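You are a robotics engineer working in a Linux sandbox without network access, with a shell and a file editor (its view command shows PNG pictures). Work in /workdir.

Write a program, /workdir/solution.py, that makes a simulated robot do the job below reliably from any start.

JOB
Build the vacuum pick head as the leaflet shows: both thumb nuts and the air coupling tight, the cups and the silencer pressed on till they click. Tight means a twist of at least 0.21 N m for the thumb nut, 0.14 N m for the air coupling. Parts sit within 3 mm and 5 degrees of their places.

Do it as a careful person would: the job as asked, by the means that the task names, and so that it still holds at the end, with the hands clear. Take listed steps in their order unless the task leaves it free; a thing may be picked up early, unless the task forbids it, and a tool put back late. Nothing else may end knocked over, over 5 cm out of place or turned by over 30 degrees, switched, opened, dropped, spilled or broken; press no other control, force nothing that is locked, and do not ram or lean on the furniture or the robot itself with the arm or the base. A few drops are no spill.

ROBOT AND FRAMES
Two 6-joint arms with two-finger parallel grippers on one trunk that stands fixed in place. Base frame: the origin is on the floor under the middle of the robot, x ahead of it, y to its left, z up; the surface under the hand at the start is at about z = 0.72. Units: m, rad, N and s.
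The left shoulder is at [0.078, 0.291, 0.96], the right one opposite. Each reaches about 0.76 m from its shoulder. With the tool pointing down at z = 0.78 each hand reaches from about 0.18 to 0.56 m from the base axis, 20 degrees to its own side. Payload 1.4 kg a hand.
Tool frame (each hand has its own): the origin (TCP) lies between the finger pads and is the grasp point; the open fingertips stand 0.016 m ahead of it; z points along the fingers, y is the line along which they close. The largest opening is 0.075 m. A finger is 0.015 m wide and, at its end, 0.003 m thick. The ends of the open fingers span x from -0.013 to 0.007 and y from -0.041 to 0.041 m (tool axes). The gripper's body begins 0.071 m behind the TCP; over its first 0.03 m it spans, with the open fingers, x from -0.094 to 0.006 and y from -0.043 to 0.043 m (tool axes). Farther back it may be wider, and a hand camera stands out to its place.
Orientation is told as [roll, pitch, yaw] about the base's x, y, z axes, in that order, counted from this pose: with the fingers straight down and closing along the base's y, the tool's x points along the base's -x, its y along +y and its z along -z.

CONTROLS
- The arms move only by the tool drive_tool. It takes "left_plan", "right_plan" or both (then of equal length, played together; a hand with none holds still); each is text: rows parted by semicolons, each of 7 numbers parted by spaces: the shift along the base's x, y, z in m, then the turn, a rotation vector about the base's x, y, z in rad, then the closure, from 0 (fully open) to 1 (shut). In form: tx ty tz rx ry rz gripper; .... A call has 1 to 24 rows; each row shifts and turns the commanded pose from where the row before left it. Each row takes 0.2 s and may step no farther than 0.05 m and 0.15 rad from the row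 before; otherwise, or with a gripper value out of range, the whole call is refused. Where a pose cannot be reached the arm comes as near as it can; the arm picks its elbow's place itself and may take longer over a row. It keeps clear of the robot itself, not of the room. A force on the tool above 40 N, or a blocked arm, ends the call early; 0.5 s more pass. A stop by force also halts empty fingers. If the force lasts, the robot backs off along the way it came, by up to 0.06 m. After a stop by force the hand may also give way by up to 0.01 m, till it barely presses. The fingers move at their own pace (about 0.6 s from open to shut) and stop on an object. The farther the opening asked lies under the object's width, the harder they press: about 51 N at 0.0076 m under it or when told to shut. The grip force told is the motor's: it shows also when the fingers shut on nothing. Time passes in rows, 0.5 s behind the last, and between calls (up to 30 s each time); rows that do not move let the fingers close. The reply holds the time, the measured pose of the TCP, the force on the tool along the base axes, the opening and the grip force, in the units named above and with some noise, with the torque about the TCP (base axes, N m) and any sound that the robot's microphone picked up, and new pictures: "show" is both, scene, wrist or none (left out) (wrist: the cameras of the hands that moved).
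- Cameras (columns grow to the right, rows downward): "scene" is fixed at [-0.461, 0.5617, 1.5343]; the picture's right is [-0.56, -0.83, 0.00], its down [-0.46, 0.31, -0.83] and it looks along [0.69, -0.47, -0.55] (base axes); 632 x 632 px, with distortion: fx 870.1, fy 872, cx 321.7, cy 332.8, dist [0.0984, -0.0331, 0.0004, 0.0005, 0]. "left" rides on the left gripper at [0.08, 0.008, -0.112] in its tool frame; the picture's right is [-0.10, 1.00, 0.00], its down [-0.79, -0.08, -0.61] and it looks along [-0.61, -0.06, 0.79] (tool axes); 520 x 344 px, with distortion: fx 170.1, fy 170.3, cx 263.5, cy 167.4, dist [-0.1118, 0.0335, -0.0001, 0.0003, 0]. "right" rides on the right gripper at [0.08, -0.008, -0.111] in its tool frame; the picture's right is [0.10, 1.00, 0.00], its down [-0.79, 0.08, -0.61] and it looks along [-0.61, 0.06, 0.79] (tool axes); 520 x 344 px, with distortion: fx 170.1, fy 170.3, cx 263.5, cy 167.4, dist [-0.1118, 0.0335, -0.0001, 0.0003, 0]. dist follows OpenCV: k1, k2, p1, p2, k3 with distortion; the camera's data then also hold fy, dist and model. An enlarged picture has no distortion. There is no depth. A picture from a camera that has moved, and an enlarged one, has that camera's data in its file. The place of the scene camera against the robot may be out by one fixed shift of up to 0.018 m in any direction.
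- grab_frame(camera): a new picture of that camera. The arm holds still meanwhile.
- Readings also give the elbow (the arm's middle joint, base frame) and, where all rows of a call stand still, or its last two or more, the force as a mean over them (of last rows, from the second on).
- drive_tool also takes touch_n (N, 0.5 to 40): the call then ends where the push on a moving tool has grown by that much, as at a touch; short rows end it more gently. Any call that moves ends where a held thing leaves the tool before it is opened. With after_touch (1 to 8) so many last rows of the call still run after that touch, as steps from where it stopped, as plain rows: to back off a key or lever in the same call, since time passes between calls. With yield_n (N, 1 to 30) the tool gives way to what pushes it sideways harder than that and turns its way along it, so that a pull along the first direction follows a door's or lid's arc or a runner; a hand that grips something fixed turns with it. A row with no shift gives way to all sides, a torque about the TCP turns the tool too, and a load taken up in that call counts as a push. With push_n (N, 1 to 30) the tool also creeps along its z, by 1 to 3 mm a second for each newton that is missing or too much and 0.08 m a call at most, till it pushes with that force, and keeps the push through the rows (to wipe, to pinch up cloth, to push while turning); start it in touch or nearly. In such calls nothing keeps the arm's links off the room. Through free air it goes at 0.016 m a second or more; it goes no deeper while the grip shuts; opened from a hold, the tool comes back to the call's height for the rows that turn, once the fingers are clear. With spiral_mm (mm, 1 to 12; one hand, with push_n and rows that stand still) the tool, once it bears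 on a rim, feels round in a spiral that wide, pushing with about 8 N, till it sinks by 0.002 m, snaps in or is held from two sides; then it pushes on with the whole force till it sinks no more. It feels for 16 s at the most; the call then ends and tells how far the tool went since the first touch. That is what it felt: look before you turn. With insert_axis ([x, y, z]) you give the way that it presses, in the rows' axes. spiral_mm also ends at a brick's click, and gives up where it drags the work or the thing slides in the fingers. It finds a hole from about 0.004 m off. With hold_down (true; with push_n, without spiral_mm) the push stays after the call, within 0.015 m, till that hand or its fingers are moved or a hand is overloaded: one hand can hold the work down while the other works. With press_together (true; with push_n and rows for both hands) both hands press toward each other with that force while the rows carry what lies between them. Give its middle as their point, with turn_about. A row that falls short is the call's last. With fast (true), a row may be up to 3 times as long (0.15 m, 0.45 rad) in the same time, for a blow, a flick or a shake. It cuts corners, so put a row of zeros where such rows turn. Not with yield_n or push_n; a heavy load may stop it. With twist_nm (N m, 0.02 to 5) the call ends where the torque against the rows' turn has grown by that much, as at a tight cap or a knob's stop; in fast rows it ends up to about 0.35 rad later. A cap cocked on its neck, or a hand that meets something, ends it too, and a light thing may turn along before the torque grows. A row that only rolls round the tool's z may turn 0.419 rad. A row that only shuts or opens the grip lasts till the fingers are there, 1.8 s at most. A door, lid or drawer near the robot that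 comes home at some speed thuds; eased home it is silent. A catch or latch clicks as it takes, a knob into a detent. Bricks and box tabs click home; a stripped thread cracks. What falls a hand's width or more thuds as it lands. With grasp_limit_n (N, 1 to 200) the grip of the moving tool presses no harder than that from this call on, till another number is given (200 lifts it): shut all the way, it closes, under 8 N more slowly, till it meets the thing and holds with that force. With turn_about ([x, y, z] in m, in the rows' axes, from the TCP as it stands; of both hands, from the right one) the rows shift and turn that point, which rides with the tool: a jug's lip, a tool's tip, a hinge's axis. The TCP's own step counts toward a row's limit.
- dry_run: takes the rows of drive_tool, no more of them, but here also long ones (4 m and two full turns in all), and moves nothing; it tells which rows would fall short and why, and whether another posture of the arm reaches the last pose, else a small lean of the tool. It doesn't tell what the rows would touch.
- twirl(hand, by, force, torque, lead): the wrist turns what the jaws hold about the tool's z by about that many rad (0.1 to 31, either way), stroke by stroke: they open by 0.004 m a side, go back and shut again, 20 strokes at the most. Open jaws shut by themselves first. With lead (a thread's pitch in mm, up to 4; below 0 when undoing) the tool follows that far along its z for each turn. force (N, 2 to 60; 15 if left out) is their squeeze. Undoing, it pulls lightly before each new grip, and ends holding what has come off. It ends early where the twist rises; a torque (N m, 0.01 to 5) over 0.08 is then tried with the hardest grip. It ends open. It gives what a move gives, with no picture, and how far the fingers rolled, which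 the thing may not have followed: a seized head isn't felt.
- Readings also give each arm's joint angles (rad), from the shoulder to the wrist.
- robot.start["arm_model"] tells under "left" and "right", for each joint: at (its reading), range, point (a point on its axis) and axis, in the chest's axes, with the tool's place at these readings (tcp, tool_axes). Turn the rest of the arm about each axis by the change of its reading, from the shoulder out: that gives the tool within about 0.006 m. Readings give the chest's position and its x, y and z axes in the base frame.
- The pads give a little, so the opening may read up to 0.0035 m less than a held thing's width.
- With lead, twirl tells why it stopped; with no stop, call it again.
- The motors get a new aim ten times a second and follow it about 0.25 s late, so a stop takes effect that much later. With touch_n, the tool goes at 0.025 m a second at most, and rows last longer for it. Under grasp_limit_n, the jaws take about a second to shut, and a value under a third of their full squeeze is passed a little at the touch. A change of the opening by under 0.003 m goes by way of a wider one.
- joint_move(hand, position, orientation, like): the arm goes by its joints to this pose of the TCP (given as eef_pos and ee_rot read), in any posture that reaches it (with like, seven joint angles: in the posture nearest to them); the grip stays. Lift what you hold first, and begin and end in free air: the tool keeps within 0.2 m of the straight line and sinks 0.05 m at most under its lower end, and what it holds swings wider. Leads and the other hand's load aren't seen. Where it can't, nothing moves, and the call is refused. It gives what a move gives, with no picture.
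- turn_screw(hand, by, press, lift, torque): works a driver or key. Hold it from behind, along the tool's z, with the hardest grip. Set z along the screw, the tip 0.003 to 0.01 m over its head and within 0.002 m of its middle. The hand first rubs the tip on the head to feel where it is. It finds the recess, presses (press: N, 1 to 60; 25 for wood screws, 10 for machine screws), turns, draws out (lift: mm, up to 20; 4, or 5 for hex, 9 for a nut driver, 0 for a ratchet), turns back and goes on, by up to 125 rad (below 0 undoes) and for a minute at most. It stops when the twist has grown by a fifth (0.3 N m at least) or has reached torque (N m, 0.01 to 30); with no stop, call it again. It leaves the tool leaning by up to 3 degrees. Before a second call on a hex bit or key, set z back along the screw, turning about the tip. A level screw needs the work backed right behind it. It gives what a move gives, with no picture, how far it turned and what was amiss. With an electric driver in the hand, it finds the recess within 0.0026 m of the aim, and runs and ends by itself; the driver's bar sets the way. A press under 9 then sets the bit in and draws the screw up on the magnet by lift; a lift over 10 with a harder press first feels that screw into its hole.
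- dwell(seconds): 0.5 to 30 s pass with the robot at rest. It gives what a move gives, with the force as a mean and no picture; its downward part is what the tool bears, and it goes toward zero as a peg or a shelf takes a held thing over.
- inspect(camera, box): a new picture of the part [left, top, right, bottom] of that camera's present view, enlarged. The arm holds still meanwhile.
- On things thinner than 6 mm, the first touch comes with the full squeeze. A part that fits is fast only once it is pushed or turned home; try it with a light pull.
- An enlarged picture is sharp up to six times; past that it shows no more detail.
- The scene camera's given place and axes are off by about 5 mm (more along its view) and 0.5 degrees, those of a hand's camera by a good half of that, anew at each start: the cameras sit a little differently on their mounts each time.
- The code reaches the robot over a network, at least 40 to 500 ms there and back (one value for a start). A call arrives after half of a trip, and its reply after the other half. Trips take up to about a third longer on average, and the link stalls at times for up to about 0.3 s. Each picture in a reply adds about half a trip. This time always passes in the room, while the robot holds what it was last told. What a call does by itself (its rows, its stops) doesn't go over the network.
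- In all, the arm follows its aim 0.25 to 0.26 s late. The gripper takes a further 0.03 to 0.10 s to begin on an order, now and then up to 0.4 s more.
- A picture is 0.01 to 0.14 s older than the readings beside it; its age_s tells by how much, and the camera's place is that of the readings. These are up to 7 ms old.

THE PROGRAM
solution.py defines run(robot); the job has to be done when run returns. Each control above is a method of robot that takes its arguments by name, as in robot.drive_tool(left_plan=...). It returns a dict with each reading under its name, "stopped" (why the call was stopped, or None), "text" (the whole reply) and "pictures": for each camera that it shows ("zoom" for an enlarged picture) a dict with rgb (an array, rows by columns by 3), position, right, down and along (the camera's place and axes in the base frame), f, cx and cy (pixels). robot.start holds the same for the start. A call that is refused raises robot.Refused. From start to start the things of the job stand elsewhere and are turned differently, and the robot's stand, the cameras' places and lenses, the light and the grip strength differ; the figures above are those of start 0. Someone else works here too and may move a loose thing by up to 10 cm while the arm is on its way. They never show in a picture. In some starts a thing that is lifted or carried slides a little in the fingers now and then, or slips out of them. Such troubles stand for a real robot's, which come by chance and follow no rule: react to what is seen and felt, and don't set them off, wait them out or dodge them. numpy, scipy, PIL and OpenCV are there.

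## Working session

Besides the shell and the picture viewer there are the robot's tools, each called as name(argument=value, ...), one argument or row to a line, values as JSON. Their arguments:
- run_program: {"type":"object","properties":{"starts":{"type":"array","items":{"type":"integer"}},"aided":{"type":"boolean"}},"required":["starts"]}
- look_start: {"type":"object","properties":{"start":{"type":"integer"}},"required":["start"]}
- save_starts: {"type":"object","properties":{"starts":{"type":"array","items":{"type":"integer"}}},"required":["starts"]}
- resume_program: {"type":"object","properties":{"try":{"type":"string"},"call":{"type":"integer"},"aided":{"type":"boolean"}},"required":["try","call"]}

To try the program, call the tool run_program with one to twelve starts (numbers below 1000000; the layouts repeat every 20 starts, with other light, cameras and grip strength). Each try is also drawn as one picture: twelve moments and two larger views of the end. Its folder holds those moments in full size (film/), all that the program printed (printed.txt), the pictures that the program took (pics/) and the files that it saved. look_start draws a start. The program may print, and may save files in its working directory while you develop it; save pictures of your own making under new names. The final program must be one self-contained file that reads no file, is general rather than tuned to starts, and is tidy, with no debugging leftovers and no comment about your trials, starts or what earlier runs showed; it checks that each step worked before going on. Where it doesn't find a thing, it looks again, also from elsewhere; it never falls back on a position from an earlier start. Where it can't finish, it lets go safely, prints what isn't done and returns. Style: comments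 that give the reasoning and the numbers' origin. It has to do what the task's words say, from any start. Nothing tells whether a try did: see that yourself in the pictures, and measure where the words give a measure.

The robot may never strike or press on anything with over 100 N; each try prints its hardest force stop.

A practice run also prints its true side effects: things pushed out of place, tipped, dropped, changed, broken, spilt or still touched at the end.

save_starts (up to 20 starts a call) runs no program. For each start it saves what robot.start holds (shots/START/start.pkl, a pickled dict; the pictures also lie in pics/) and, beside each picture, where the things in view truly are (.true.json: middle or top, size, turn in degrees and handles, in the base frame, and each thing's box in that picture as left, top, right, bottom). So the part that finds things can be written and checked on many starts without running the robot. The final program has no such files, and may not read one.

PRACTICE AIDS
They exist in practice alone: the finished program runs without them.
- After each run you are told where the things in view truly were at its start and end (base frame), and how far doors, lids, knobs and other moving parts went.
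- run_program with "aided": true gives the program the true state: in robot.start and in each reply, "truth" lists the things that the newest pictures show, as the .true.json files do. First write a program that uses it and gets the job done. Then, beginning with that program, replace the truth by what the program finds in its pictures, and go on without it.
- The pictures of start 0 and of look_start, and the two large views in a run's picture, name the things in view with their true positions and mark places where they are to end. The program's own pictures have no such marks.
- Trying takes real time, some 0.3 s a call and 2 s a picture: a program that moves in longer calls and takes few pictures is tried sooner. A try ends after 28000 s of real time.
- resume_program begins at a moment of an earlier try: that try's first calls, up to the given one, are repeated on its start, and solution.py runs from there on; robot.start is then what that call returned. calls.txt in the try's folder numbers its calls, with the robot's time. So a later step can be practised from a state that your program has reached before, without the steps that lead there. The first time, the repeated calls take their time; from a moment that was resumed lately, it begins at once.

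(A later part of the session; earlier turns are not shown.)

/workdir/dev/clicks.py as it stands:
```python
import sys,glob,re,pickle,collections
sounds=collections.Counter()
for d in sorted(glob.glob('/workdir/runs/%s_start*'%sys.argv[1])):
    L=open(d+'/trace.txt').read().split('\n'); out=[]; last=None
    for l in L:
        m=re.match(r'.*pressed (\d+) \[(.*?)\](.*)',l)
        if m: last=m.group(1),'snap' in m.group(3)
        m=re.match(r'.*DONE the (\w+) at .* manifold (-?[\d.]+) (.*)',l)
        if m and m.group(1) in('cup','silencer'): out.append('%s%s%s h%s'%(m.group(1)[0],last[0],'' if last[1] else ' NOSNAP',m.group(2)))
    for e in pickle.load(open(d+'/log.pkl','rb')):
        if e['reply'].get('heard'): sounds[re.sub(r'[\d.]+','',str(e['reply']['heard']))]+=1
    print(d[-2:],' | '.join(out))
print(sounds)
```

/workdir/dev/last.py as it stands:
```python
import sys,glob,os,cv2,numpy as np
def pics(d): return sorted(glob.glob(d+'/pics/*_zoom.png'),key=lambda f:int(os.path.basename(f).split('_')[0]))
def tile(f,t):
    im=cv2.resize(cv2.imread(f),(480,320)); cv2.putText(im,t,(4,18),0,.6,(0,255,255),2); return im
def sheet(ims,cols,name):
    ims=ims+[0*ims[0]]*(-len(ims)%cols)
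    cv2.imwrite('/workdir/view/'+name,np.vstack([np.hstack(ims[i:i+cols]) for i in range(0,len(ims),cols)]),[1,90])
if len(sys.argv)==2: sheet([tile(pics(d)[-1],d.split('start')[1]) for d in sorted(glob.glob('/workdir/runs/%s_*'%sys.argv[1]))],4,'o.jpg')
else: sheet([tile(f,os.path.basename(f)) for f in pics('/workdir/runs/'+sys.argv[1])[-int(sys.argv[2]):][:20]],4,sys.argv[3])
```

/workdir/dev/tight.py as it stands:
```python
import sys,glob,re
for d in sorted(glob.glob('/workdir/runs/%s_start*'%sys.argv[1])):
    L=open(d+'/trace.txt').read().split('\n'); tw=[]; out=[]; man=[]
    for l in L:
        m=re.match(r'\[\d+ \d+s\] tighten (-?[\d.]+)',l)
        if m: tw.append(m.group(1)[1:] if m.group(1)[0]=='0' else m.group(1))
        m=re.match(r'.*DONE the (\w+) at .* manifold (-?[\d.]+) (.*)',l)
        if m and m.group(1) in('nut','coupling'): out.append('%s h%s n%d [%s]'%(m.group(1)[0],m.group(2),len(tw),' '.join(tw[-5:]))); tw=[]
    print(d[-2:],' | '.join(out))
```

run_program(
  starts=[106,112,113,114,115,116,117,118,119,127,129,131],
)

```text
start 106: the program ran to its end; ended at 1870 s after 949 calls; force stops 0; side effects: none; picture: runs/049_start106/film.png
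truly, at the start (base frame, m): vacuum manifold middle [0.516, -0.057, 0.749], turned 85.0 degrees; brass stem middle [0.366, 0.24, 0.759], turned -108.0 degrees; brass stem middle [0.351, 0.192, 0.759], turned -108.0 degrees; brass stem middle [0.414, 0.224, 0.759], turned -108.0 degrees; brass stem middle [0.449, 0.189, 0.74], turned -75.0 degrees; brass stem middle [0.461, 0.209, 0.759], turned -108.0 degrees; brass stem middle [0.446, 0.161, 0.759], turned -108.0 degrees; keeper plate middle [0.416, -0.042, 0.74], turned -89.0 degrees; suction cup middle [0.43, -0.273, 0.744], turned -92.0 degrees; suction cup middle [0.429, -0.323, 0.744], turned -92.0 degrees; suction cup middle [0.48, -0.274, 0.744], turned -92.0 degrees; suction cup middle [0.479, -0.324, 0.744], turned -92.0 degrees; suction cup middle [0.53, -0.276, 0.744], turned -92.0 degrees; suction cup middle [0.529, -0.326, 0.744], turned -92.0 degrees; thumb nut middle [0.58, -0.277, 0.739], turned -92.0 degrees; thumb nut middle [0.579, -0.327, 0.739], turned -92.0 degrees
truly, at the end (base frame, m): vacuum manifold middle [0.515, -0.056, 0.749], turned 85.0 degrees; brass stem middle [0.482, -0.133, 0.761], turned -139.0 degrees; brass stem middle [0.485, -0.101, 0.761], turned -121.0 degrees; brass stem middle [0.488, -0.07, 0.761], turned -138.0 degrees; brass stem middle [0.497, 0.026, 0.761], turned 15.0 degrees; brass stem middle [0.494, -0.006, 0.761], turned -132.0 degrees; brass stem middle [0.491, -0.038, 0.761], turned -127.0 degrees; keeper plate middle [0.49, -0.053, 0.762], turned -95.0 degrees; suction cup middle [0.494, -0.006, 0.792], turned -31.0 degrees; suction cup middle [0.497, 0.026, 0.792], turned -50.0 degrees; suction cup middle [0.488, -0.07, 0.792], turned -6.0 degrees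; suction cup middle [0.491, -0.038, 0.792], turned -156.0 degrees; suction cup middle [0.482, -0.133, 0.792], turned -142.0 degrees; suction cup middle [0.485, -0.101, 0.792], turned -2.0 degrees; thumb nut middle [0.478, -0.179, 0.773], turned -116.0 degrees; thumb nut middle [0.501, 0.072, 0.773], turned -84.0 degrees
The pick head is built.

start 112: the program ran to its end; ended at 1874 s after 994 calls; force stops 0; side effects: none; picture: runs/049_start112/film.png
truly, at the start (base frame, m): vacuum manifold middle [0.58, 0.037, 0.749], turned -101.0 degrees; brass stem middle [0.399, 0.354, 0.759], turned -100.0 degrees; brass stem middle [0.378, 0.319, 0.759], turned -40.0 degrees; brass stem middle [0.448, 0.345, 0.759], turned -100.0 degrees; brass stem middle [0.439, 0.295, 0.759], turned -100.0 degrees; brass stem middle [0.497, 0.336, 0.759], turned -100.0 degrees; brass stem middle [0.488, 0.286, 0.759], turned -100.0 degrees; keeper plate middle [0.42, -0.003, 0.74], turned -82.0 degrees; suction cup middle [0.401, -0.214, 0.744], turned -68.0 degrees; suction cup middle [0.373, -0.243, 0.744], turned -120.0 degrees; suction cup middle [0.441, -0.224, 0.744], turned -120.0 degrees; suction cup middle [0.416, -0.268, 0.744], turned -120.0 degrees; suction cup middle [0.484, -0.249, 0.744], turned -120.0 degrees; suction cup middle [0.459, -0.293, 0.744], turned -120.0 degrees; thumb nut middle [0.528, -0.274, 0.739], turned -120.0 degrees; thumb nut middle [0.503, -0.318, 0.739], turned -120.0 degrees
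truly, at the end (base frame, m): vacuum manifold middle [0.543, 0.037, 0.749], turned -103.0 degrees; brass stem middle [0.557, -0.016, 0.761], turned -142.0 degrees; brass stem middle [0.55, -0.047, 0.761], turned -79.0 degrees; brass stem middle [0.572, 0.046, 0.761], turned -135.0 degrees; brass stem middle [0.565, 0.015, 0.761], turned -130.0 degrees; brass stem middle [0.587, 0.108, 0.761], turned -125.0 degrees; brass stem middle [0.58, 0.077, 0.761], turned -123.0 degrees; keeper plate middle [0.569, 0.03, 0.762], turned -104.0 degrees; suction cup middle [0.587, 0.108, 0.792], turned -32.0 degrees; suction cup middle [0.58, 0.077, 0.792], turned -72.0 degrees; suction cup middle [0.565, 0.015, 0.792], turned -99.0 degrees; suction cup middle [0.572, 0.046, 0.792], turned -92.0 degrees; suction cup middle [0.55, -0.047, 0.792], turned -89.0 degrees; suction cup middle [0.557, -0.016, 0.792], turned -91.0 degrees; thumb nut middle [0.539, -0.092, 0.773], turned -139.0 degrees; thumb nut middle [0.598, 0.153, 0.773], turned -82.0 degrees
The pick head is built.

start 113: the program ran to its end; ended at 1574 s after 925 calls; force stops 0; side effects: none; picture: runs/049_start113/film.png
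truly, at the start (base frame, m): vacuum manifold middle [0.478, 0.029, 0.749], turned 86.0 degrees; brass stem middle [0.352, 0.302, 0.759], turned -59.0 degrees; brass stem middle [0.378, 0.259, 0.759], turned -59.0 degrees; brass stem middle [0.395, 0.328, 0.759], turned -59.0 degrees; brass stem middle [0.42, 0.285, 0.759], turned -59.0 degrees; brass stem middle [0.437, 0.354, 0.759], turned -59.0 degrees; brass stem middle [0.47, 0.325, 0.759], turned -36.0 degrees; keeper plate middle [0.288, 0.002, 0.74], turned -86.0 degrees; suction cup middle [0.381, -0.188, 0.744], turned -106.0 degrees; suction cup middle [0.367, -0.236, 0.744], turned -106.0 degrees; suction cup middle [0.441, -0.226, 0.741], turned -131.0 degrees; suction cup middle [0.415, -0.25, 0.744], turned -106.0 degrees; suction cup middle [0.477, -0.215, 0.744], turned -106.0 degrees; suction cup middle [0.463, -0.263, 0.744], turned -106.0 degrees; thumb nut middle [0.525, -0.229, 0.739], turned -106.0 degrees; thumb nut middle [0.512, -0.277, 0.739], turned -106.0 degrees
truly, at the end (base frame, m): vacuum manifold middle [0.477, 0.029, 0.749], turned 86.0 degrees; brass stem middle [0.445, -0.049, 0.761], turned -101.0 degrees; brass stem middle [0.448, -0.017, 0.761], turned 10.0 degrees; brass stem middle [0.45, 0.015, 0.761], turned -101.0 degrees; brass stem middle [0.453, 0.047, 0.761], turned -39.0 degrees; brass stem middle [0.455, 0.079, 0.761], turned -97.0 degrees; brass stem middle [0.458, 0.111, 0.761], turned -75.0 degrees; keeper plate middle [0.451, 0.032, 0.762], turned -95.0 degrees; suction cup middle [0.455, 0.079, 0.792], turned -81.0 degrees; suction cup middle [0.458, 0.111, 0.792], turned -71.0 degrees; suction cup middle [0.445, -0.049, 0.792], turned 26.0 degrees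; suction cup middle [0.453, 0.047, 0.792], turned -62.0 degrees; suction cup middle [0.448, -0.017, 0.792], turned -171.0 degrees; suction cup middle [0.45, 0.015, 0.792], turned -167.0 degrees; thumb nut middle [0.442, -0.094, 0.773], turned -115.0 degrees; thumb nut middle [0.461, 0.157, 0.773], turned -96.0 degrees
The pick head is built.

start 114: the program ran to its end; ended at 1697 s after 907 calls; force stops 0; side effects: none; picture: runs/049_start114/film.png
truly, at the start (base frame, m): vacuum manifold middle [0.503, -0.056, 0.749], turned 98.0 degrees; brass stem middle [0.476, 0.29, 0.759], turned -118.0 degrees; brass stem middle [0.521, 0.191, 0.759], turned -18.0 degrees; brass stem middle [0.53, 0.252, 0.759], turned 11.0 degrees; brass stem middle [0.497, 0.222, 0.759], turned -118.0 degrees; brass stem middle [0.557, 0.217, 0.759], turned 93.0 degrees; brass stem middle [0.549, 0.176, 0.759], turned 62.0 degrees; keeper plate middle [0.372, 0.016, 0.74], turned -94.0 degrees; suction cup middle [0.447, -0.256, 0.744], turned -102.0 degrees; suction cup middle [0.437, -0.305, 0.744], turned -102.0 degrees; suction cup middle [0.496, -0.267, 0.744], turned -102.0 degrees; suction cup middle [0.486, -0.316, 0.744], turned -102.0 degrees; suction cup middle [0.545, -0.277, 0.744], turned -102.0 degrees; suction cup middle [0.534, -0.326, 0.744], turned -102.0 degrees; thumb nut middle [0.594, -0.287, 0.739], turned -102.0 degrees; thumb nut middle [0.583, -0.336, 0.739], turned -102.0 degrees
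truly, at the end (base frame, m): vacuum manifold middle [0.503, -0.055, 0.749], turned 96.0 degrees; brass stem middle [0.486, -0.137, 0.761], turned -165.0 degrees; brass stem middle [0.474, -0.042, 0.761], turned -37.0 degrees; brass stem middle [0.478, -0.074, 0.761], turned -29.0 degrees; brass stem middle [0.482, -0.105, 0.761], turned -154.0 degrees; brass stem middle [0.472, -0.01, 0.761], turned 63.0 degrees; brass stem middle [0.468, 0.022, 0.761], turned 49.0 degrees; keeper plate middle [0.476, -0.057, 0.762], turned -84.0 degrees; suction cup middle [0.472, -0.01, 0.792], turned -172.0 degrees; suction cup middle [0.468, 0.022, 0.792], turned -62.0 degrees; suction cup middle [0.478, -0.074, 0.792], turned -137.0 degrees; suction cup middle [0.474, -0.042, 0.792], turned -137.0 degrees; suction cup middle [0.486, -0.137, 0.792], turned -93.0 degrees; suction cup middle [0.482, -0.105, 0.792], turned -139.0 degrees; thumb nut middle [0.491, -0.183, 0.773], turned -176.0 degrees; thumb nut middle [0.463, 0.067, 0.773], turned -94.0 degrees
The pick head is built.

start 115: the program ran to its end; ended at 1657 s after 900 calls; force stops 0; side effects: none; picture: runs/049_start115/film.png
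truly, at the start (base frame, m): vacuum manifold middle [0.488, -0.062, 0.749], turned -94.0 degrees; brass stem middle [0.43, 0.246, 0.759], turned -105.0 degrees; brass stem middle [0.417, 0.198, 0.759], turned -105.0 degrees; brass stem middle [0.478, 0.233, 0.759], turned -105.0 degrees; brass stem middle [0.465, 0.185, 0.759], turned -105.0 degrees; brass stem middle [0.526, 0.22, 0.759], turned -105.0 degrees; brass stem middle [0.513, 0.171, 0.759], turned -105.0 degrees; keeper plate middle [0.363, -0.042, 0.74], turned -88.0 degrees; suction cup middle [0.389, -0.281, 0.744], turned -96.0 degrees; suction cup middle [0.384, -0.33, 0.744], turned -96.0 degrees; suction cup middle [0.439, -0.286, 0.744], turned -96.0 degrees; suction cup middle [0.434, -0.335, 0.744], turned -96.0 degrees; suction cup middle [0.489, -0.291, 0.744], turned -96.0 degrees; suction cup middle [0.483, -0.341, 0.744], turned -96.0 degrees; thumb nut middle [0.538, -0.296, 0.739], turned -96.0 degrees; thumb nut middle [0.533, -0.346, 0.739], turned -96.0 degrees
truly, at the end (base frame, m): vacuum manifold middle [0.487, -0.062, 0.749], turned -94.0 degrees; brass stem middle [0.508, -0.143, 0.761], turned -143.0 degrees; brass stem middle [0.51, -0.112, 0.761], turned -133.0 degrees; brass stem middle [0.512, -0.08, 0.761], turned -138.0 degrees; brass stem middle [0.514, -0.048, 0.761], turned -128.0 degrees; brass stem middle [0.519, 0.016, 0.761], turned -129.0 degrees; brass stem middle [0.516, -0.016, 0.761], turned -125.0 degrees; keeper plate middle [0.514, -0.063, 0.762], turned -94.0 degrees; suction cup middle [0.516, -0.016, 0.792], turned -47.0 degrees; suction cup middle [0.519, 0.016, 0.792], turned -55.0 degrees; suction cup middle [0.512, -0.08, 0.792], turned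 -172.0 degrees; suction cup middle [0.514, -0.048, 0.792], turned -31.0 degrees; suction cup middle [0.508, -0.143, 0.792], turned -148.0 degrees; suction cup middle [0.51, -0.112, 0.792], turned -157.0 degrees; thumb nut middle [0.505, -0.189, 0.773], turned -120.0 degrees; thumb nut middle [0.522, 0.062, 0.773], turned -89.0 degrees
The pick head is built.

start 116: the program ran to its end; ended at 1618 s after 878 calls; force stops 0; side effects: none; picture: runs/049_start116/film.png
truly, at the start (base frame, m): vacuum manifold middle [0.466, 0.006, 0.749], turned -76.0 degrees; brass stem middle [0.372, 0.268, 0.759], turned -92.0 degrees; brass stem middle [0.37, 0.218, 0.759], turned -92.0 degrees; brass stem middle [0.422, 0.266, 0.759], turned -92.0 degrees; brass stem middle [0.42, 0.216, 0.759], turned -92.0 degrees; brass stem middle [0.472, 0.264, 0.759], turned -92.0 degrees; brass stem middle [0.47, 0.214, 0.759], turned -92.0 degrees; keeper plate middle [0.275, -0.032, 0.74], turned -101.0 degrees; suction cup middle [0.368, -0.271, 0.744], turned -77.0 degrees; suction cup middle [0.38, -0.319, 0.744], turned -77.0 degrees; suction cup middle [0.417, -0.259, 0.744], turned -77.0 degrees; suction cup middle [0.428, -0.308, 0.744], turned -77.0 degrees; suction cup middle [0.466, -0.248, 0.744], turned -77.0 degrees; suction cup middle [0.477, -0.296, 0.744], turned -77.0 degrees; thumb nut middle [0.514, -0.236, 0.739], turned -77.0 degrees; thumb nut middle [0.526, -0.285, 0.739], turned -77.0 degrees
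truly, at the end (base frame, m): vacuum manifold middle [0.465, 0.006, 0.749], turned -76.0 degrees; brass stem middle [0.509, -0.065, 0.761], turned -126.0 degrees; brass stem middle [0.502, -0.034, 0.761], turned -115.0 degrees; brass stem middle [0.494, -0.003, 0.761], turned -113.0 degrees; brass stem middle [0.487, 0.028, 0.761], turned -21.0 degrees; brass stem middle [0.479, 0.059, 0.761], turned -69.0 degrees; brass stem middle [0.471, 0.09, 0.761], turned -98.0 degrees; keeper plate middle [0.491, 0.013, 0.762], turned -76.0 degrees; suction cup middle [0.471, 0.09, 0.792], turned -37.0 degrees; suction cup middle [0.479, 0.059, 0.792], turned -52.0 degrees; suction cup middle [0.487, 0.028, 0.792], turned -25.0 degrees; suction cup middle [0.494, -0.003, 0.792], turned -50.0 degrees; suction cup middle [0.502, -0.034, 0.792], turned -62.0 degrees; suction cup middle [0.509, -0.066, 0.792], turned -149.0 degrees; thumb nut middle [0.461, 0.135, 0.773], turned -75.0 degrees; thumb nut middle [0.521, -0.11, 0.773], turned -94.0 degrees
The pick head is built.

start 117: the program ran to its end; ended at 1688 s after 973 calls; force stops 0; side effects: none; picture: runs/049_start117/film.png
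truly, at the start (base frame, m): vacuum manifold middle [0.508, -0.034, 0.749], turned 94.0 degrees; brass stem middle [0.362, 0.368, 0.759], turned -122.0 degrees; brass stem middle [0.335, 0.325, 0.759], turned -122.0 degrees; brass stem middle [0.404, 0.341, 0.759], turned -122.0 degrees; brass stem middle [0.378, 0.299, 0.759], turned -122.0 degrees; brass stem middle [0.447, 0.314, 0.759], turned -122.0 degrees; brass stem middle [0.42, 0.272, 0.759], turned -122.0 degrees; keeper plate middle [0.382, -0.078, 0.74], turned -74.0 degrees; suction cup middle [0.404, -0.261, 0.744], turned -90.0 degrees; suction cup middle [0.404, -0.311, 0.744], turned -90.0 degrees; suction cup middle [0.454, -0.261, 0.744], turned -90.0 degrees; suction cup middle [0.454, -0.311, 0.744], turned -90.0 degrees; suction cup middle [0.504, -0.261, 0.744], turned -90.0 degrees; suction cup middle [0.504, -0.311, 0.744], turned -90.0 degrees; thumb nut middle [0.554, -0.262, 0.739], turned -90.0 degrees; thumb nut middle [0.554, -0.312, 0.739], turned -90.0 degrees
truly, at the end (base frame, m): vacuum manifold middle [0.492, -0.034, 0.749], turned 94.0 degrees; brass stem middle [0.469, -0.083, 0.761], turned -179.0 degrees; brass stem middle [0.471, -0.115, 0.761], turned 179.0 degrees; brass stem middle [0.465, -0.019, 0.761], turned -172.0 degrees; brass stem middle [0.467, -0.051, 0.761], turned -163.0 degrees; brass stem middle [0.461, 0.044, 0.761], turned -158.0 degrees; brass stem middle [0.463, 0.013, 0.761], turned -54.0 degrees; keeper plate middle [0.466, -0.036, 0.762], turned -86.0 degrees; suction cup middle [0.463, 0.013, 0.792], turned -29.0 degrees; suction cup middle [0.461, 0.044, 0.792], turned -48.0 degrees; suction cup middle [0.467, -0.051, 0.792], turned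 -144.0 degrees; suction cup middle [0.465, -0.019, 0.792], turned -144.0 degrees; suction cup middle [0.471, -0.115, 0.792], turned -142.0 degrees; suction cup middle [0.469, -0.083, 0.792], turned 9.0 degrees; thumb nut middle [0.474, -0.161, 0.773], turned -113.0 degrees; thumb nut middle [0.458, 0.09, 0.773], turned -82.0 degrees
The pick head is built.

start 118: the program ran to its end; ended at 1566 s after 820 calls; force stops 0; side effects: none; picture: runs/049_start118/film.png
truly, at the start (base frame, m): vacuum manifold middle [0.471, 0.092, 0.749], turned -107.0 degrees; brass stem middle [0.311, 0.349, 0.759], turned -86.0 degrees; brass stem middle [0.314, 0.299, 0.759], turned -86.0 degrees; brass stem middle [0.361, 0.353, 0.759], turned -86.0 degrees; brass stem middle [0.364, 0.303, 0.759], turned -86.0 degrees; brass stem middle [0.411, 0.356, 0.759], turned -86.0 degrees; brass stem middle [0.414, 0.306, 0.759], turned -86.0 degrees; keeper plate middle [0.31, 0.1, 0.74], turned -85.0 degrees; suction cup middle [0.313, -0.188, 0.744], turned -88.0 degrees; suction cup middle [0.314, -0.238, 0.744], turned -88.0 degrees; suction cup middle [0.371, -0.179, 0.744], turned 91.0 degrees; suction cup middle [0.364, -0.236, 0.744], turned -88.0 degrees; suction cup middle [0.413, -0.185, 0.744], turned -88.0 degrees; suction cup middle [0.414, -0.235, 0.744], turned -88.0 degrees; thumb nut middle [0.462, -0.183, 0.739], turned -88.0 degrees; thumb nut middle [0.464, -0.233, 0.739], turned -88.0 degrees
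truly, at the end (base frame, m): vacuum manifold middle [0.471, 0.093, 0.749], turned -106.0 degrees; brass stem middle [0.482, 0.04, 0.761], turned -140.0 degrees; brass stem middle [0.473, 0.009, 0.761], turned 149.0 degrees; brass stem middle [0.499, 0.101, 0.761], turned -121.0 degrees; brass stem middle [0.491, 0.07, 0.761], turned -115.0 degrees; brass stem middle [0.517, 0.162, 0.761], turned -114.0 degrees; brass stem middle [0.509, 0.132, 0.761], turned -108.0 degrees; keeper plate middle [0.496, 0.086, 0.762], turned -106.0 degrees; suction cup middle [0.517, 0.162, 0.792], turned -41.0 degrees; suction cup middle [0.491, 0.07, 0.792], turned -90.0 degrees; suction cup middle [0.499, 0.101, 0.792], turned 113.0 degrees; suction cup middle [0.509, 0.132, 0.792], turned -55.0 degrees; suction cup middle [0.473, 0.009, 0.792], turned -58.0 degrees; suction cup middle [0.482, 0.04, 0.792], turned -49.0 degrees; thumb nut middle [0.531, 0.206, 0.773], turned -75.0 degrees; thumb nut middle [0.46, -0.035, 0.773], turned -101.0 degrees
The pick head is built.

start 119: the program ran to its end; ended at 1748 s after 986 calls; force stops 0; side effects: none; picture: runs/049_start119/film.png
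truly, at the start (base frame, m): vacuum manifold middle [0.522, 0.06, 0.749], turned -91.0 degrees; brass stem middle [0.445, 0.307, 0.759], turned -87.0 degrees; brass stem middle [0.447, 0.257, 0.759], turned -87.0 degrees; brass stem middle [0.494, 0.31, 0.759], turned -87.0 degrees; brass stem middle [0.463, 0.151, 0.729], turned -105.0 degrees; brass stem middle [0.544, 0.313, 0.759], turned -87.0 degrees; brass stem middle [0.547, 0.263, 0.759], turned -87.0 degrees; keeper plate middle [0.36, 0.109, 0.74], turned -98.0 degrees; suction cup middle [0.329, -0.213, 0.744], turned -114.0 degrees; suction cup middle [0.308, -0.259, 0.744], turned -114.0 degrees; suction cup middle [0.374, -0.233, 0.744], turned -114.0 degrees; suction cup middle [0.354, -0.279, 0.744], turned -114.0 degrees; suction cup middle [0.42, -0.253, 0.744], turned -114.0 degrees; suction cup middle [0.394, -0.285, 0.744], turned -153.0 degrees; thumb nut middle [0.466, -0.274, 0.739], turned -114.0 degrees; thumb nut middle [0.445, -0.319, 0.739], turned -114.0 degrees
truly, at the end (base frame, m): vacuum manifold middle [0.521, 0.061, 0.749], turned -92.0 degrees; brass stem middle [0.545, -0.019, 0.761], turned -123.0 degrees; brass stem middle [0.545, 0.013, 0.761], turned -112.0 degrees; brass stem middle [0.546, 0.045, 0.761], turned -117.0 degrees; brass stem middle [0.549, 0.141, 0.761], turned -13.0 degrees; brass stem middle [0.547, 0.077, 0.761], turned -114.0 degrees; brass stem middle [0.548, 0.109, 0.761], turned -105.0 degrees; keeper plate middle [0.547, 0.061, 0.762], turned -92.0 degrees; suction cup middle [0.549, 0.141, 0.792], turned -69.0 degrees; suction cup middle [0.545, -0.019, 0.792], turned -103.0 degrees; suction cup middle [0.548, 0.109, 0.792], turned -86.0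 degrees; suction cup middle [0.547, 0.077, 0.792], turned -49.0 degrees; suction cup middle [0.545, 0.013, 0.792], turned -78.0 degrees; suction cup middle [0.546, 0.045, 0.792], turned -99.0 degrees; thumb nut middle [0.543, -0.065, 0.773], turned -126.0 degrees; thumb nut middle [0.551, 0.187, 0.773], turned -59.0 degrees
The pick head is built.

start 127: the program ran to its end; ended at 1608 s after 905 calls; force stops 0; side effects: none; picture: runs/049_start127/film.png
truly, at the start (base frame, m): vacuum manifold middle [0.529, 0.012, 0.749], turned 83.0 degrees; brass stem middle [0.381, 0.261, 0.759], turned -88.0 degrees; brass stem middle [0.383, 0.211, 0.759], turned -88.0 degrees; brass stem middle [0.431, 0.263, 0.759], turned -88.0 degrees; brass stem middle [0.433, 0.213, 0.759], turned -88.0 degrees; brass stem middle [0.481, 0.265, 0.759], turned -88.0 degrees; brass stem middle [0.483, 0.215, 0.759], turned -88.0 degrees; keeper plate middle [0.419, 0.02, 0.74], turned -93.0 degrees; suction cup middle [0.486, -0.227, 0.744], turned -104.0 degrees; suction cup middle [0.474, -0.276, 0.744], turned -104.0 degrees; suction cup middle [0.534, -0.239, 0.744], turned -104.0 degrees; suction cup middle [0.522, -0.288, 0.744], turned -104.0 degrees; suction cup middle [0.583, -0.252, 0.744], turned -104.0 degrees; suction cup middle [0.57, -0.3, 0.744], turned -104.0 degrees; thumb nut middle [0.631, -0.264, 0.739], turned -104.0 degrees; thumb nut middle [0.619, -0.312, 0.739], turned -104.0 degrees
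truly, at the end (base frame, m): vacuum manifold middle [0.513, 0.014, 0.749], turned 87.0 degrees; brass stem middle [0.484, -0.065, 0.761], turned -122.0 degrees; brass stem middle [0.485, -0.033, 0.761], turned -111.0 degrees; brass stem middle [0.486, -0.001, 0.761], turned -118.0 degrees; brass stem middle [0.488, 0.031, 0.761], turned -107.0 degrees; brass stem middle [0.49, 0.063, 0.761], turned -112.0 degrees; brass stem middle [0.491, 0.096, 0.761], turned -102.0 degrees; keeper plate middle [0.487, 0.016, 0.762], turned -93.0 degrees; suction cup middle [0.489, 0.063, 0.792], turned -62.0 degrees; suction cup middle [0.491, 0.096, 0.792], turned -64.0 degrees; suction cup middle [0.486, -0.001, 0.792], turned -56.0 degrees; suction cup middle [0.488, 0.031, 0.792], turned -47.0 degrees; suction cup middle [0.484, -0.065, 0.792], turned -39.0 degrees; suction cup middle [0.485, -0.033, 0.792], turned -44.0 degrees; thumb nut middle [0.482, -0.111, 0.773], turned -123.0 degrees; thumb nut middle [0.493, 0.141, 0.773], turned -95.0 degrees
The pick head is built.

start 129: the program ran to its end; ended at 2087 s after 994 calls; force stops 0; side effects: none; picture: runs/049_start129/film.png
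truly, at the start (base frame, m): vacuum manifold middle [0.526, -0.011, 0.749], turned -71.0 degrees; brass stem middle [0.533, 0.27, 0.759], turned -88.0 degrees; brass stem middle [0.535, 0.221, 0.759], turned -88.0 degrees; brass stem middle [0.583, 0.273, 0.759], turned -88.0 degrees; brass stem middle [0.585, 0.223, 0.759], turned -88.0 degrees; brass stem middle [0.633, 0.275, 0.759], turned -88.0 degrees; brass stem middle [0.635, 0.225, 0.759], turned -88.0 degrees; keeper plate middle [0.376, 0.063, 0.74], turned -78.0 degrees; suction cup middle [0.373, -0.295, 0.744], turned -83.0 degrees; suction cup middle [0.379, -0.345, 0.744], turned -83.0 degrees; suction cup middle [0.423, -0.289, 0.744], turned -83.0 degrees; suction cup middle [0.429, -0.339, 0.744], turned -83.0 degrees; suction cup middle [0.473, -0.283, 0.744], turned -83.0 degrees; suction cup middle [0.479, -0.333, 0.744], turned -83.0 degrees; thumb nut middle [0.522, -0.277, 0.739], turned -83.0 degrees; thumb nut middle [0.528, -0.327, 0.739], turned -83.0 degrees
truly, at the end (base frame, m): vacuum manifold middle [0.511, -0.011, 0.749], turned -74.0 degrees; brass stem middle [0.558, -0.081, 0.761], turned -123.0 degrees; brass stem middle [0.549, -0.05, 0.761], turned -113.0 degrees; brass stem middle [0.54, -0.019, 0.761], turned -120.0 degrees; brass stem middle [0.531, 0.012, 0.761], turned -113.0 degrees; brass stem middle [0.522, 0.042, 0.761], turned -116.0 degrees; brass stem middle [0.513, 0.073, 0.761], turned -109.0 degrees; keeper plate middle [0.535, -0.003, 0.762], turned -74.0 degrees; suction cup middle [0.513, 0.073, 0.792], turned -43.0 degrees; suction cup middle [0.522, 0.042, 0.792], turned -17.0 degrees; suction cup middle [0.531, 0.012, 0.792], turned -60.0 degrees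; suction cup middle [0.54, -0.019, 0.792], turned -55.0 degrees; suction cup middle [0.549, -0.05, 0.792], turned -67.0 degrees; suction cup middle [0.558, -0.081, 0.792], turned -53.0 degrees; thumb nut middle [0.5, 0.117, 0.773], turned -80.0 degrees; thumb nut middle [0.571, -0.125, 0.773], turned -101.0 degrees
Not yet: the silencer does not go in.
The pick head is built.

start 131: the program ran to its end; ended at 1739 s after 982 calls; force stops 0; side effects: none; picture: runs/049_start131/film.png
truly, at the start (base frame, m): vacuum manifold middle [0.583, 0.031, 0.749], turned 111.0 degrees; brass stem middle [0.454, 0.363, 0.759], turned -120.0 degrees; brass stem middle [0.428, 0.32, 0.759], turned -120.0 degrees; brass stem middle [0.497, 0.338, 0.759], turned -120.0 degrees; brass stem middle [0.472, 0.295, 0.759], turned -120.0 degrees; brass stem middle [0.54, 0.313, 0.759], turned -120.0 degrees; brass stem middle [0.495, 0.265, 0.759], turned -106.0 degrees; keeper plate middle [0.425, 0.023, 0.74], turned -89.0 degrees; suction cup middle [0.519, -0.27, 0.744], turned -73.0 degrees; suction cup middle [0.533, -0.318, 0.744], turned -73.0 degrees; suction cup middle [0.567, -0.256, 0.744], turned -73.0 degrees; suction cup middle [0.581, -0.304, 0.744], turned -73.0 degrees; suction cup middle [0.615, -0.241, 0.744], turned -73.0 degrees; suction cup middle [0.629, -0.289, 0.744], turned -73.0 degrees; thumb nut middle [0.663, -0.227, 0.739], turned -73.0 degrees; thumb nut middle [0.677, -0.275, 0.739], turned -73.0 degrees
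truly, at the end (base frame, m): vacuum manifold middle [0.55, 0.019, 0.749], turned 93.0 degrees; brass stem middle [0.526, -0.03, 0.761], turned -166.0 degrees; brass stem middle [0.528, -0.062, 0.761], turned -161.0 degrees; brass stem middle [0.52, 0.066, 0.761], turned -154.0 degrees; brass stem middle [0.524, 0.002, 0.761], turned -153.0 degrees; brass stem middle [0.519, 0.098, 0.761], turned -147.0 degrees; brass stem middle [0.522, 0.034, 0.761], turned -132.0 degrees; keeper plate middle [0.523, 0.018, 0.762], turned -87.0 degrees; suction cup middle [0.519, 0.098, 0.792], turned -34.0 degrees; suction cup middle [0.52, 0.066, 0.792], turned -26.0 degrees; suction cup middle [0.522, 0.034, 0.792], turned -31.0 degrees; suction cup middle [0.524, 0.002, 0.792], turned -9.0 degrees; suction cup middle [0.526, -0.03, 0.792], turned -17.0 degrees; suction cup middle [0.528, -0.062, 0.792], turned -17.0 degrees; thumb nut middle [0.517, 0.144, 0.773], turned -73.0 degrees; thumb nut middle [0.531, -0.108, 0.773], turned -93.0 degrees
The pick head is built.
```

```bash
cd /workdir && python3 dev/tight.py 049 2>&1 | tail -40; python3 dev/clicks.py 049 2>&1 | tail -20; python3 dev/last.py 049
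```

```text
06 n h0.28 n11 [.38 .41 .42 .38 .41] | n h0.84 n35 [.30 .30 .33 .39 .44] | c h-0.62 n15 [.28 .24 .28 .41 .56]
12 n h0.45 n20 [.28 .27 .43 .39 .47] | n h0.35 n35 [.24 .30 .35 .40 .67] | c h0.19 n17 [.25 .29 .38 .29 .40]
13 n h-0.25 n13 [.36 .37 .39 .27 .49] | n h0.52 n30 [.36 .44 .34 .43 .42] | c h-0.48 n51 [.31 .31 .35 .34 .50]
14 n h0.32 n23 [.50 .36 .34 .40 .45] | n h0.76 n25 [.28 .31 .37 .40 .51] | c h-1.22 n15 [.18 .26 .30 .39 .47]
15 n h0.26 n13 [.38 .42 .35 .41 .46] | n h0.65 n28 [.31 .45 .33 .40 .40] | c h0.04 n16 [.28 .28 .31 .40 .43]
16 n h0.42 n16 [.35 .43 .31 .34 .48] | n h0.25 n36 [.40 .43 .36 .42 .43] | c h-0.13 n19 [.30 .44 .29 .34 .49]
17 n h0.92 n17 [.40 .29 .38 .37 .40] | n h0.68 n31 [.27 .32 .33 .34 .45] | c h-1.07 n59 [.28 .25 .42 .36 .49]
18 n h0.39 n11 [.37 .40 .37 .37 .44] | n h0.62 n26 [.35 .36 .38 .44 .47] | c h0.34 n16 [.25 .29 .33 .49 .42]
19 n h0.59 n20 [.24 .29 .36 .43 .33] | n h0.36 n27 [.33 .47 .28 .34 .51] | c h-0.29 n14 [.25 .29 .35 .28 .43]
27 n h0.45 n26 [.35 .28 .35 .39 .41] | n h0.59 n31 [.37 .41 .33 .43 .38] | c h-0.32 n15 [.23 .29 .39 .23 .43]
29 n h1.10 n20 [.42 .50 .41 .42 .48] | n h0.36 n41 [.38 .36 .33 .42 .42] | c h-0.42 n16 [.18 .49 .37 .26 .36]
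31 n h0.54 n14 [.40 .38 .35 .38 .45] | n h0.49 n35 [.38 .45 .36 .45 .51] | c h-0.27 n34 [.30 .29 .30 .43 .40]
06 c4 h0.02 | c4 h0.59 | c4 h-0.39 | c4 h-0.15 | c4 h0.55 | c4 h-0.07 | s4 h0.06
12 c4 h0.06 | c4 h0.17 | c4 h0.14 | c4 h0.04 | c4 h0.04 | c4 h-0.06 | s4 h0.35
13 c4 h0.25 | c4 h-0.29 | c4 h-0.05 | c4 h-0.82 | c4 h0.16 | c4 h0.77 | s4 h-0.45
14 c4 h0.45 | c4 h-0.48 | c4 h-0.74 | c4 h-0.04 | c4 h0.03 | c4 h-0.14 | s4 h0.30
15 c4 h0.10 | c4 h0.14 | c4 h0.17 | c4 h-0.10 | c4 h-0.02 | c4 h-0.26 | s4 h0.51
16 c4 h0.12 | c4 h-0.10 | c4 h0.09 | c4 h-0.11 | c4 h-0.18 | c4 h0.40 | s4 h0.24
17 c4 h-0.02 | c4 h0.37 | c4 h-0.02 | c4 h-0.70 | c4 h0.04 | c4 h-0.45 | s4 h-0.11
18 c4 h-0.15 | c4 h0.07 | c4 h-0.13 | c4 h-0.09 | c4 h0.22 | c4 h0.05 | s4 h0.42
19 c4 h0.19 | c4 h0.14 | c4 h0.01 | c4 h-0.11 | c4 h-0.11 | c4 h0.04 | s4 h-0.24
27 c4 h0.03 | c4 h0.12 | c4 h0.24 | c4 h0.01 | c4 h0.17 | c4 h0.31 | s4 h-0.00
29 c4 h0.41 | c4 h0.20 | c4 h0.11 | c4 h-0.10 | c4 h-0.07 | c4 h-0.21 | s4 h0.31
31 c4 h0.27 | c4 h-0.10 | c4 h-0.26 | c4 h-0.17 | c4 h-0.01 | c4 h-0.08 | s4 h-0.13
Counter({'snap': 84})
```

```bash
cd /workdir && ls runs | tail -14; grep -n -i "silencer" runs/049_start129/printed.txt | head -30; wc -l src/*
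```

```text
048_start110
048_start111
049_start106
049_start112
049_start113
049_start114
049_start115
049_start116
049_start117
049_start118
049_start119
049_start127
049_start129
049_start131
1:Not yet: the silencer does not go in.
   132 src/p10_geometry.py
   322 src/p20_arm.py
   215 src/p30_vision.py
   187 src/p35_models.py
   189 src/p40_eyes.py
   146 src/p42_survey.py
   287 src/p45_bench.py
   532 src/p50_fitter.py
   330 src/p55_job.py
    12 src/p60_run.py
  2352 total
```

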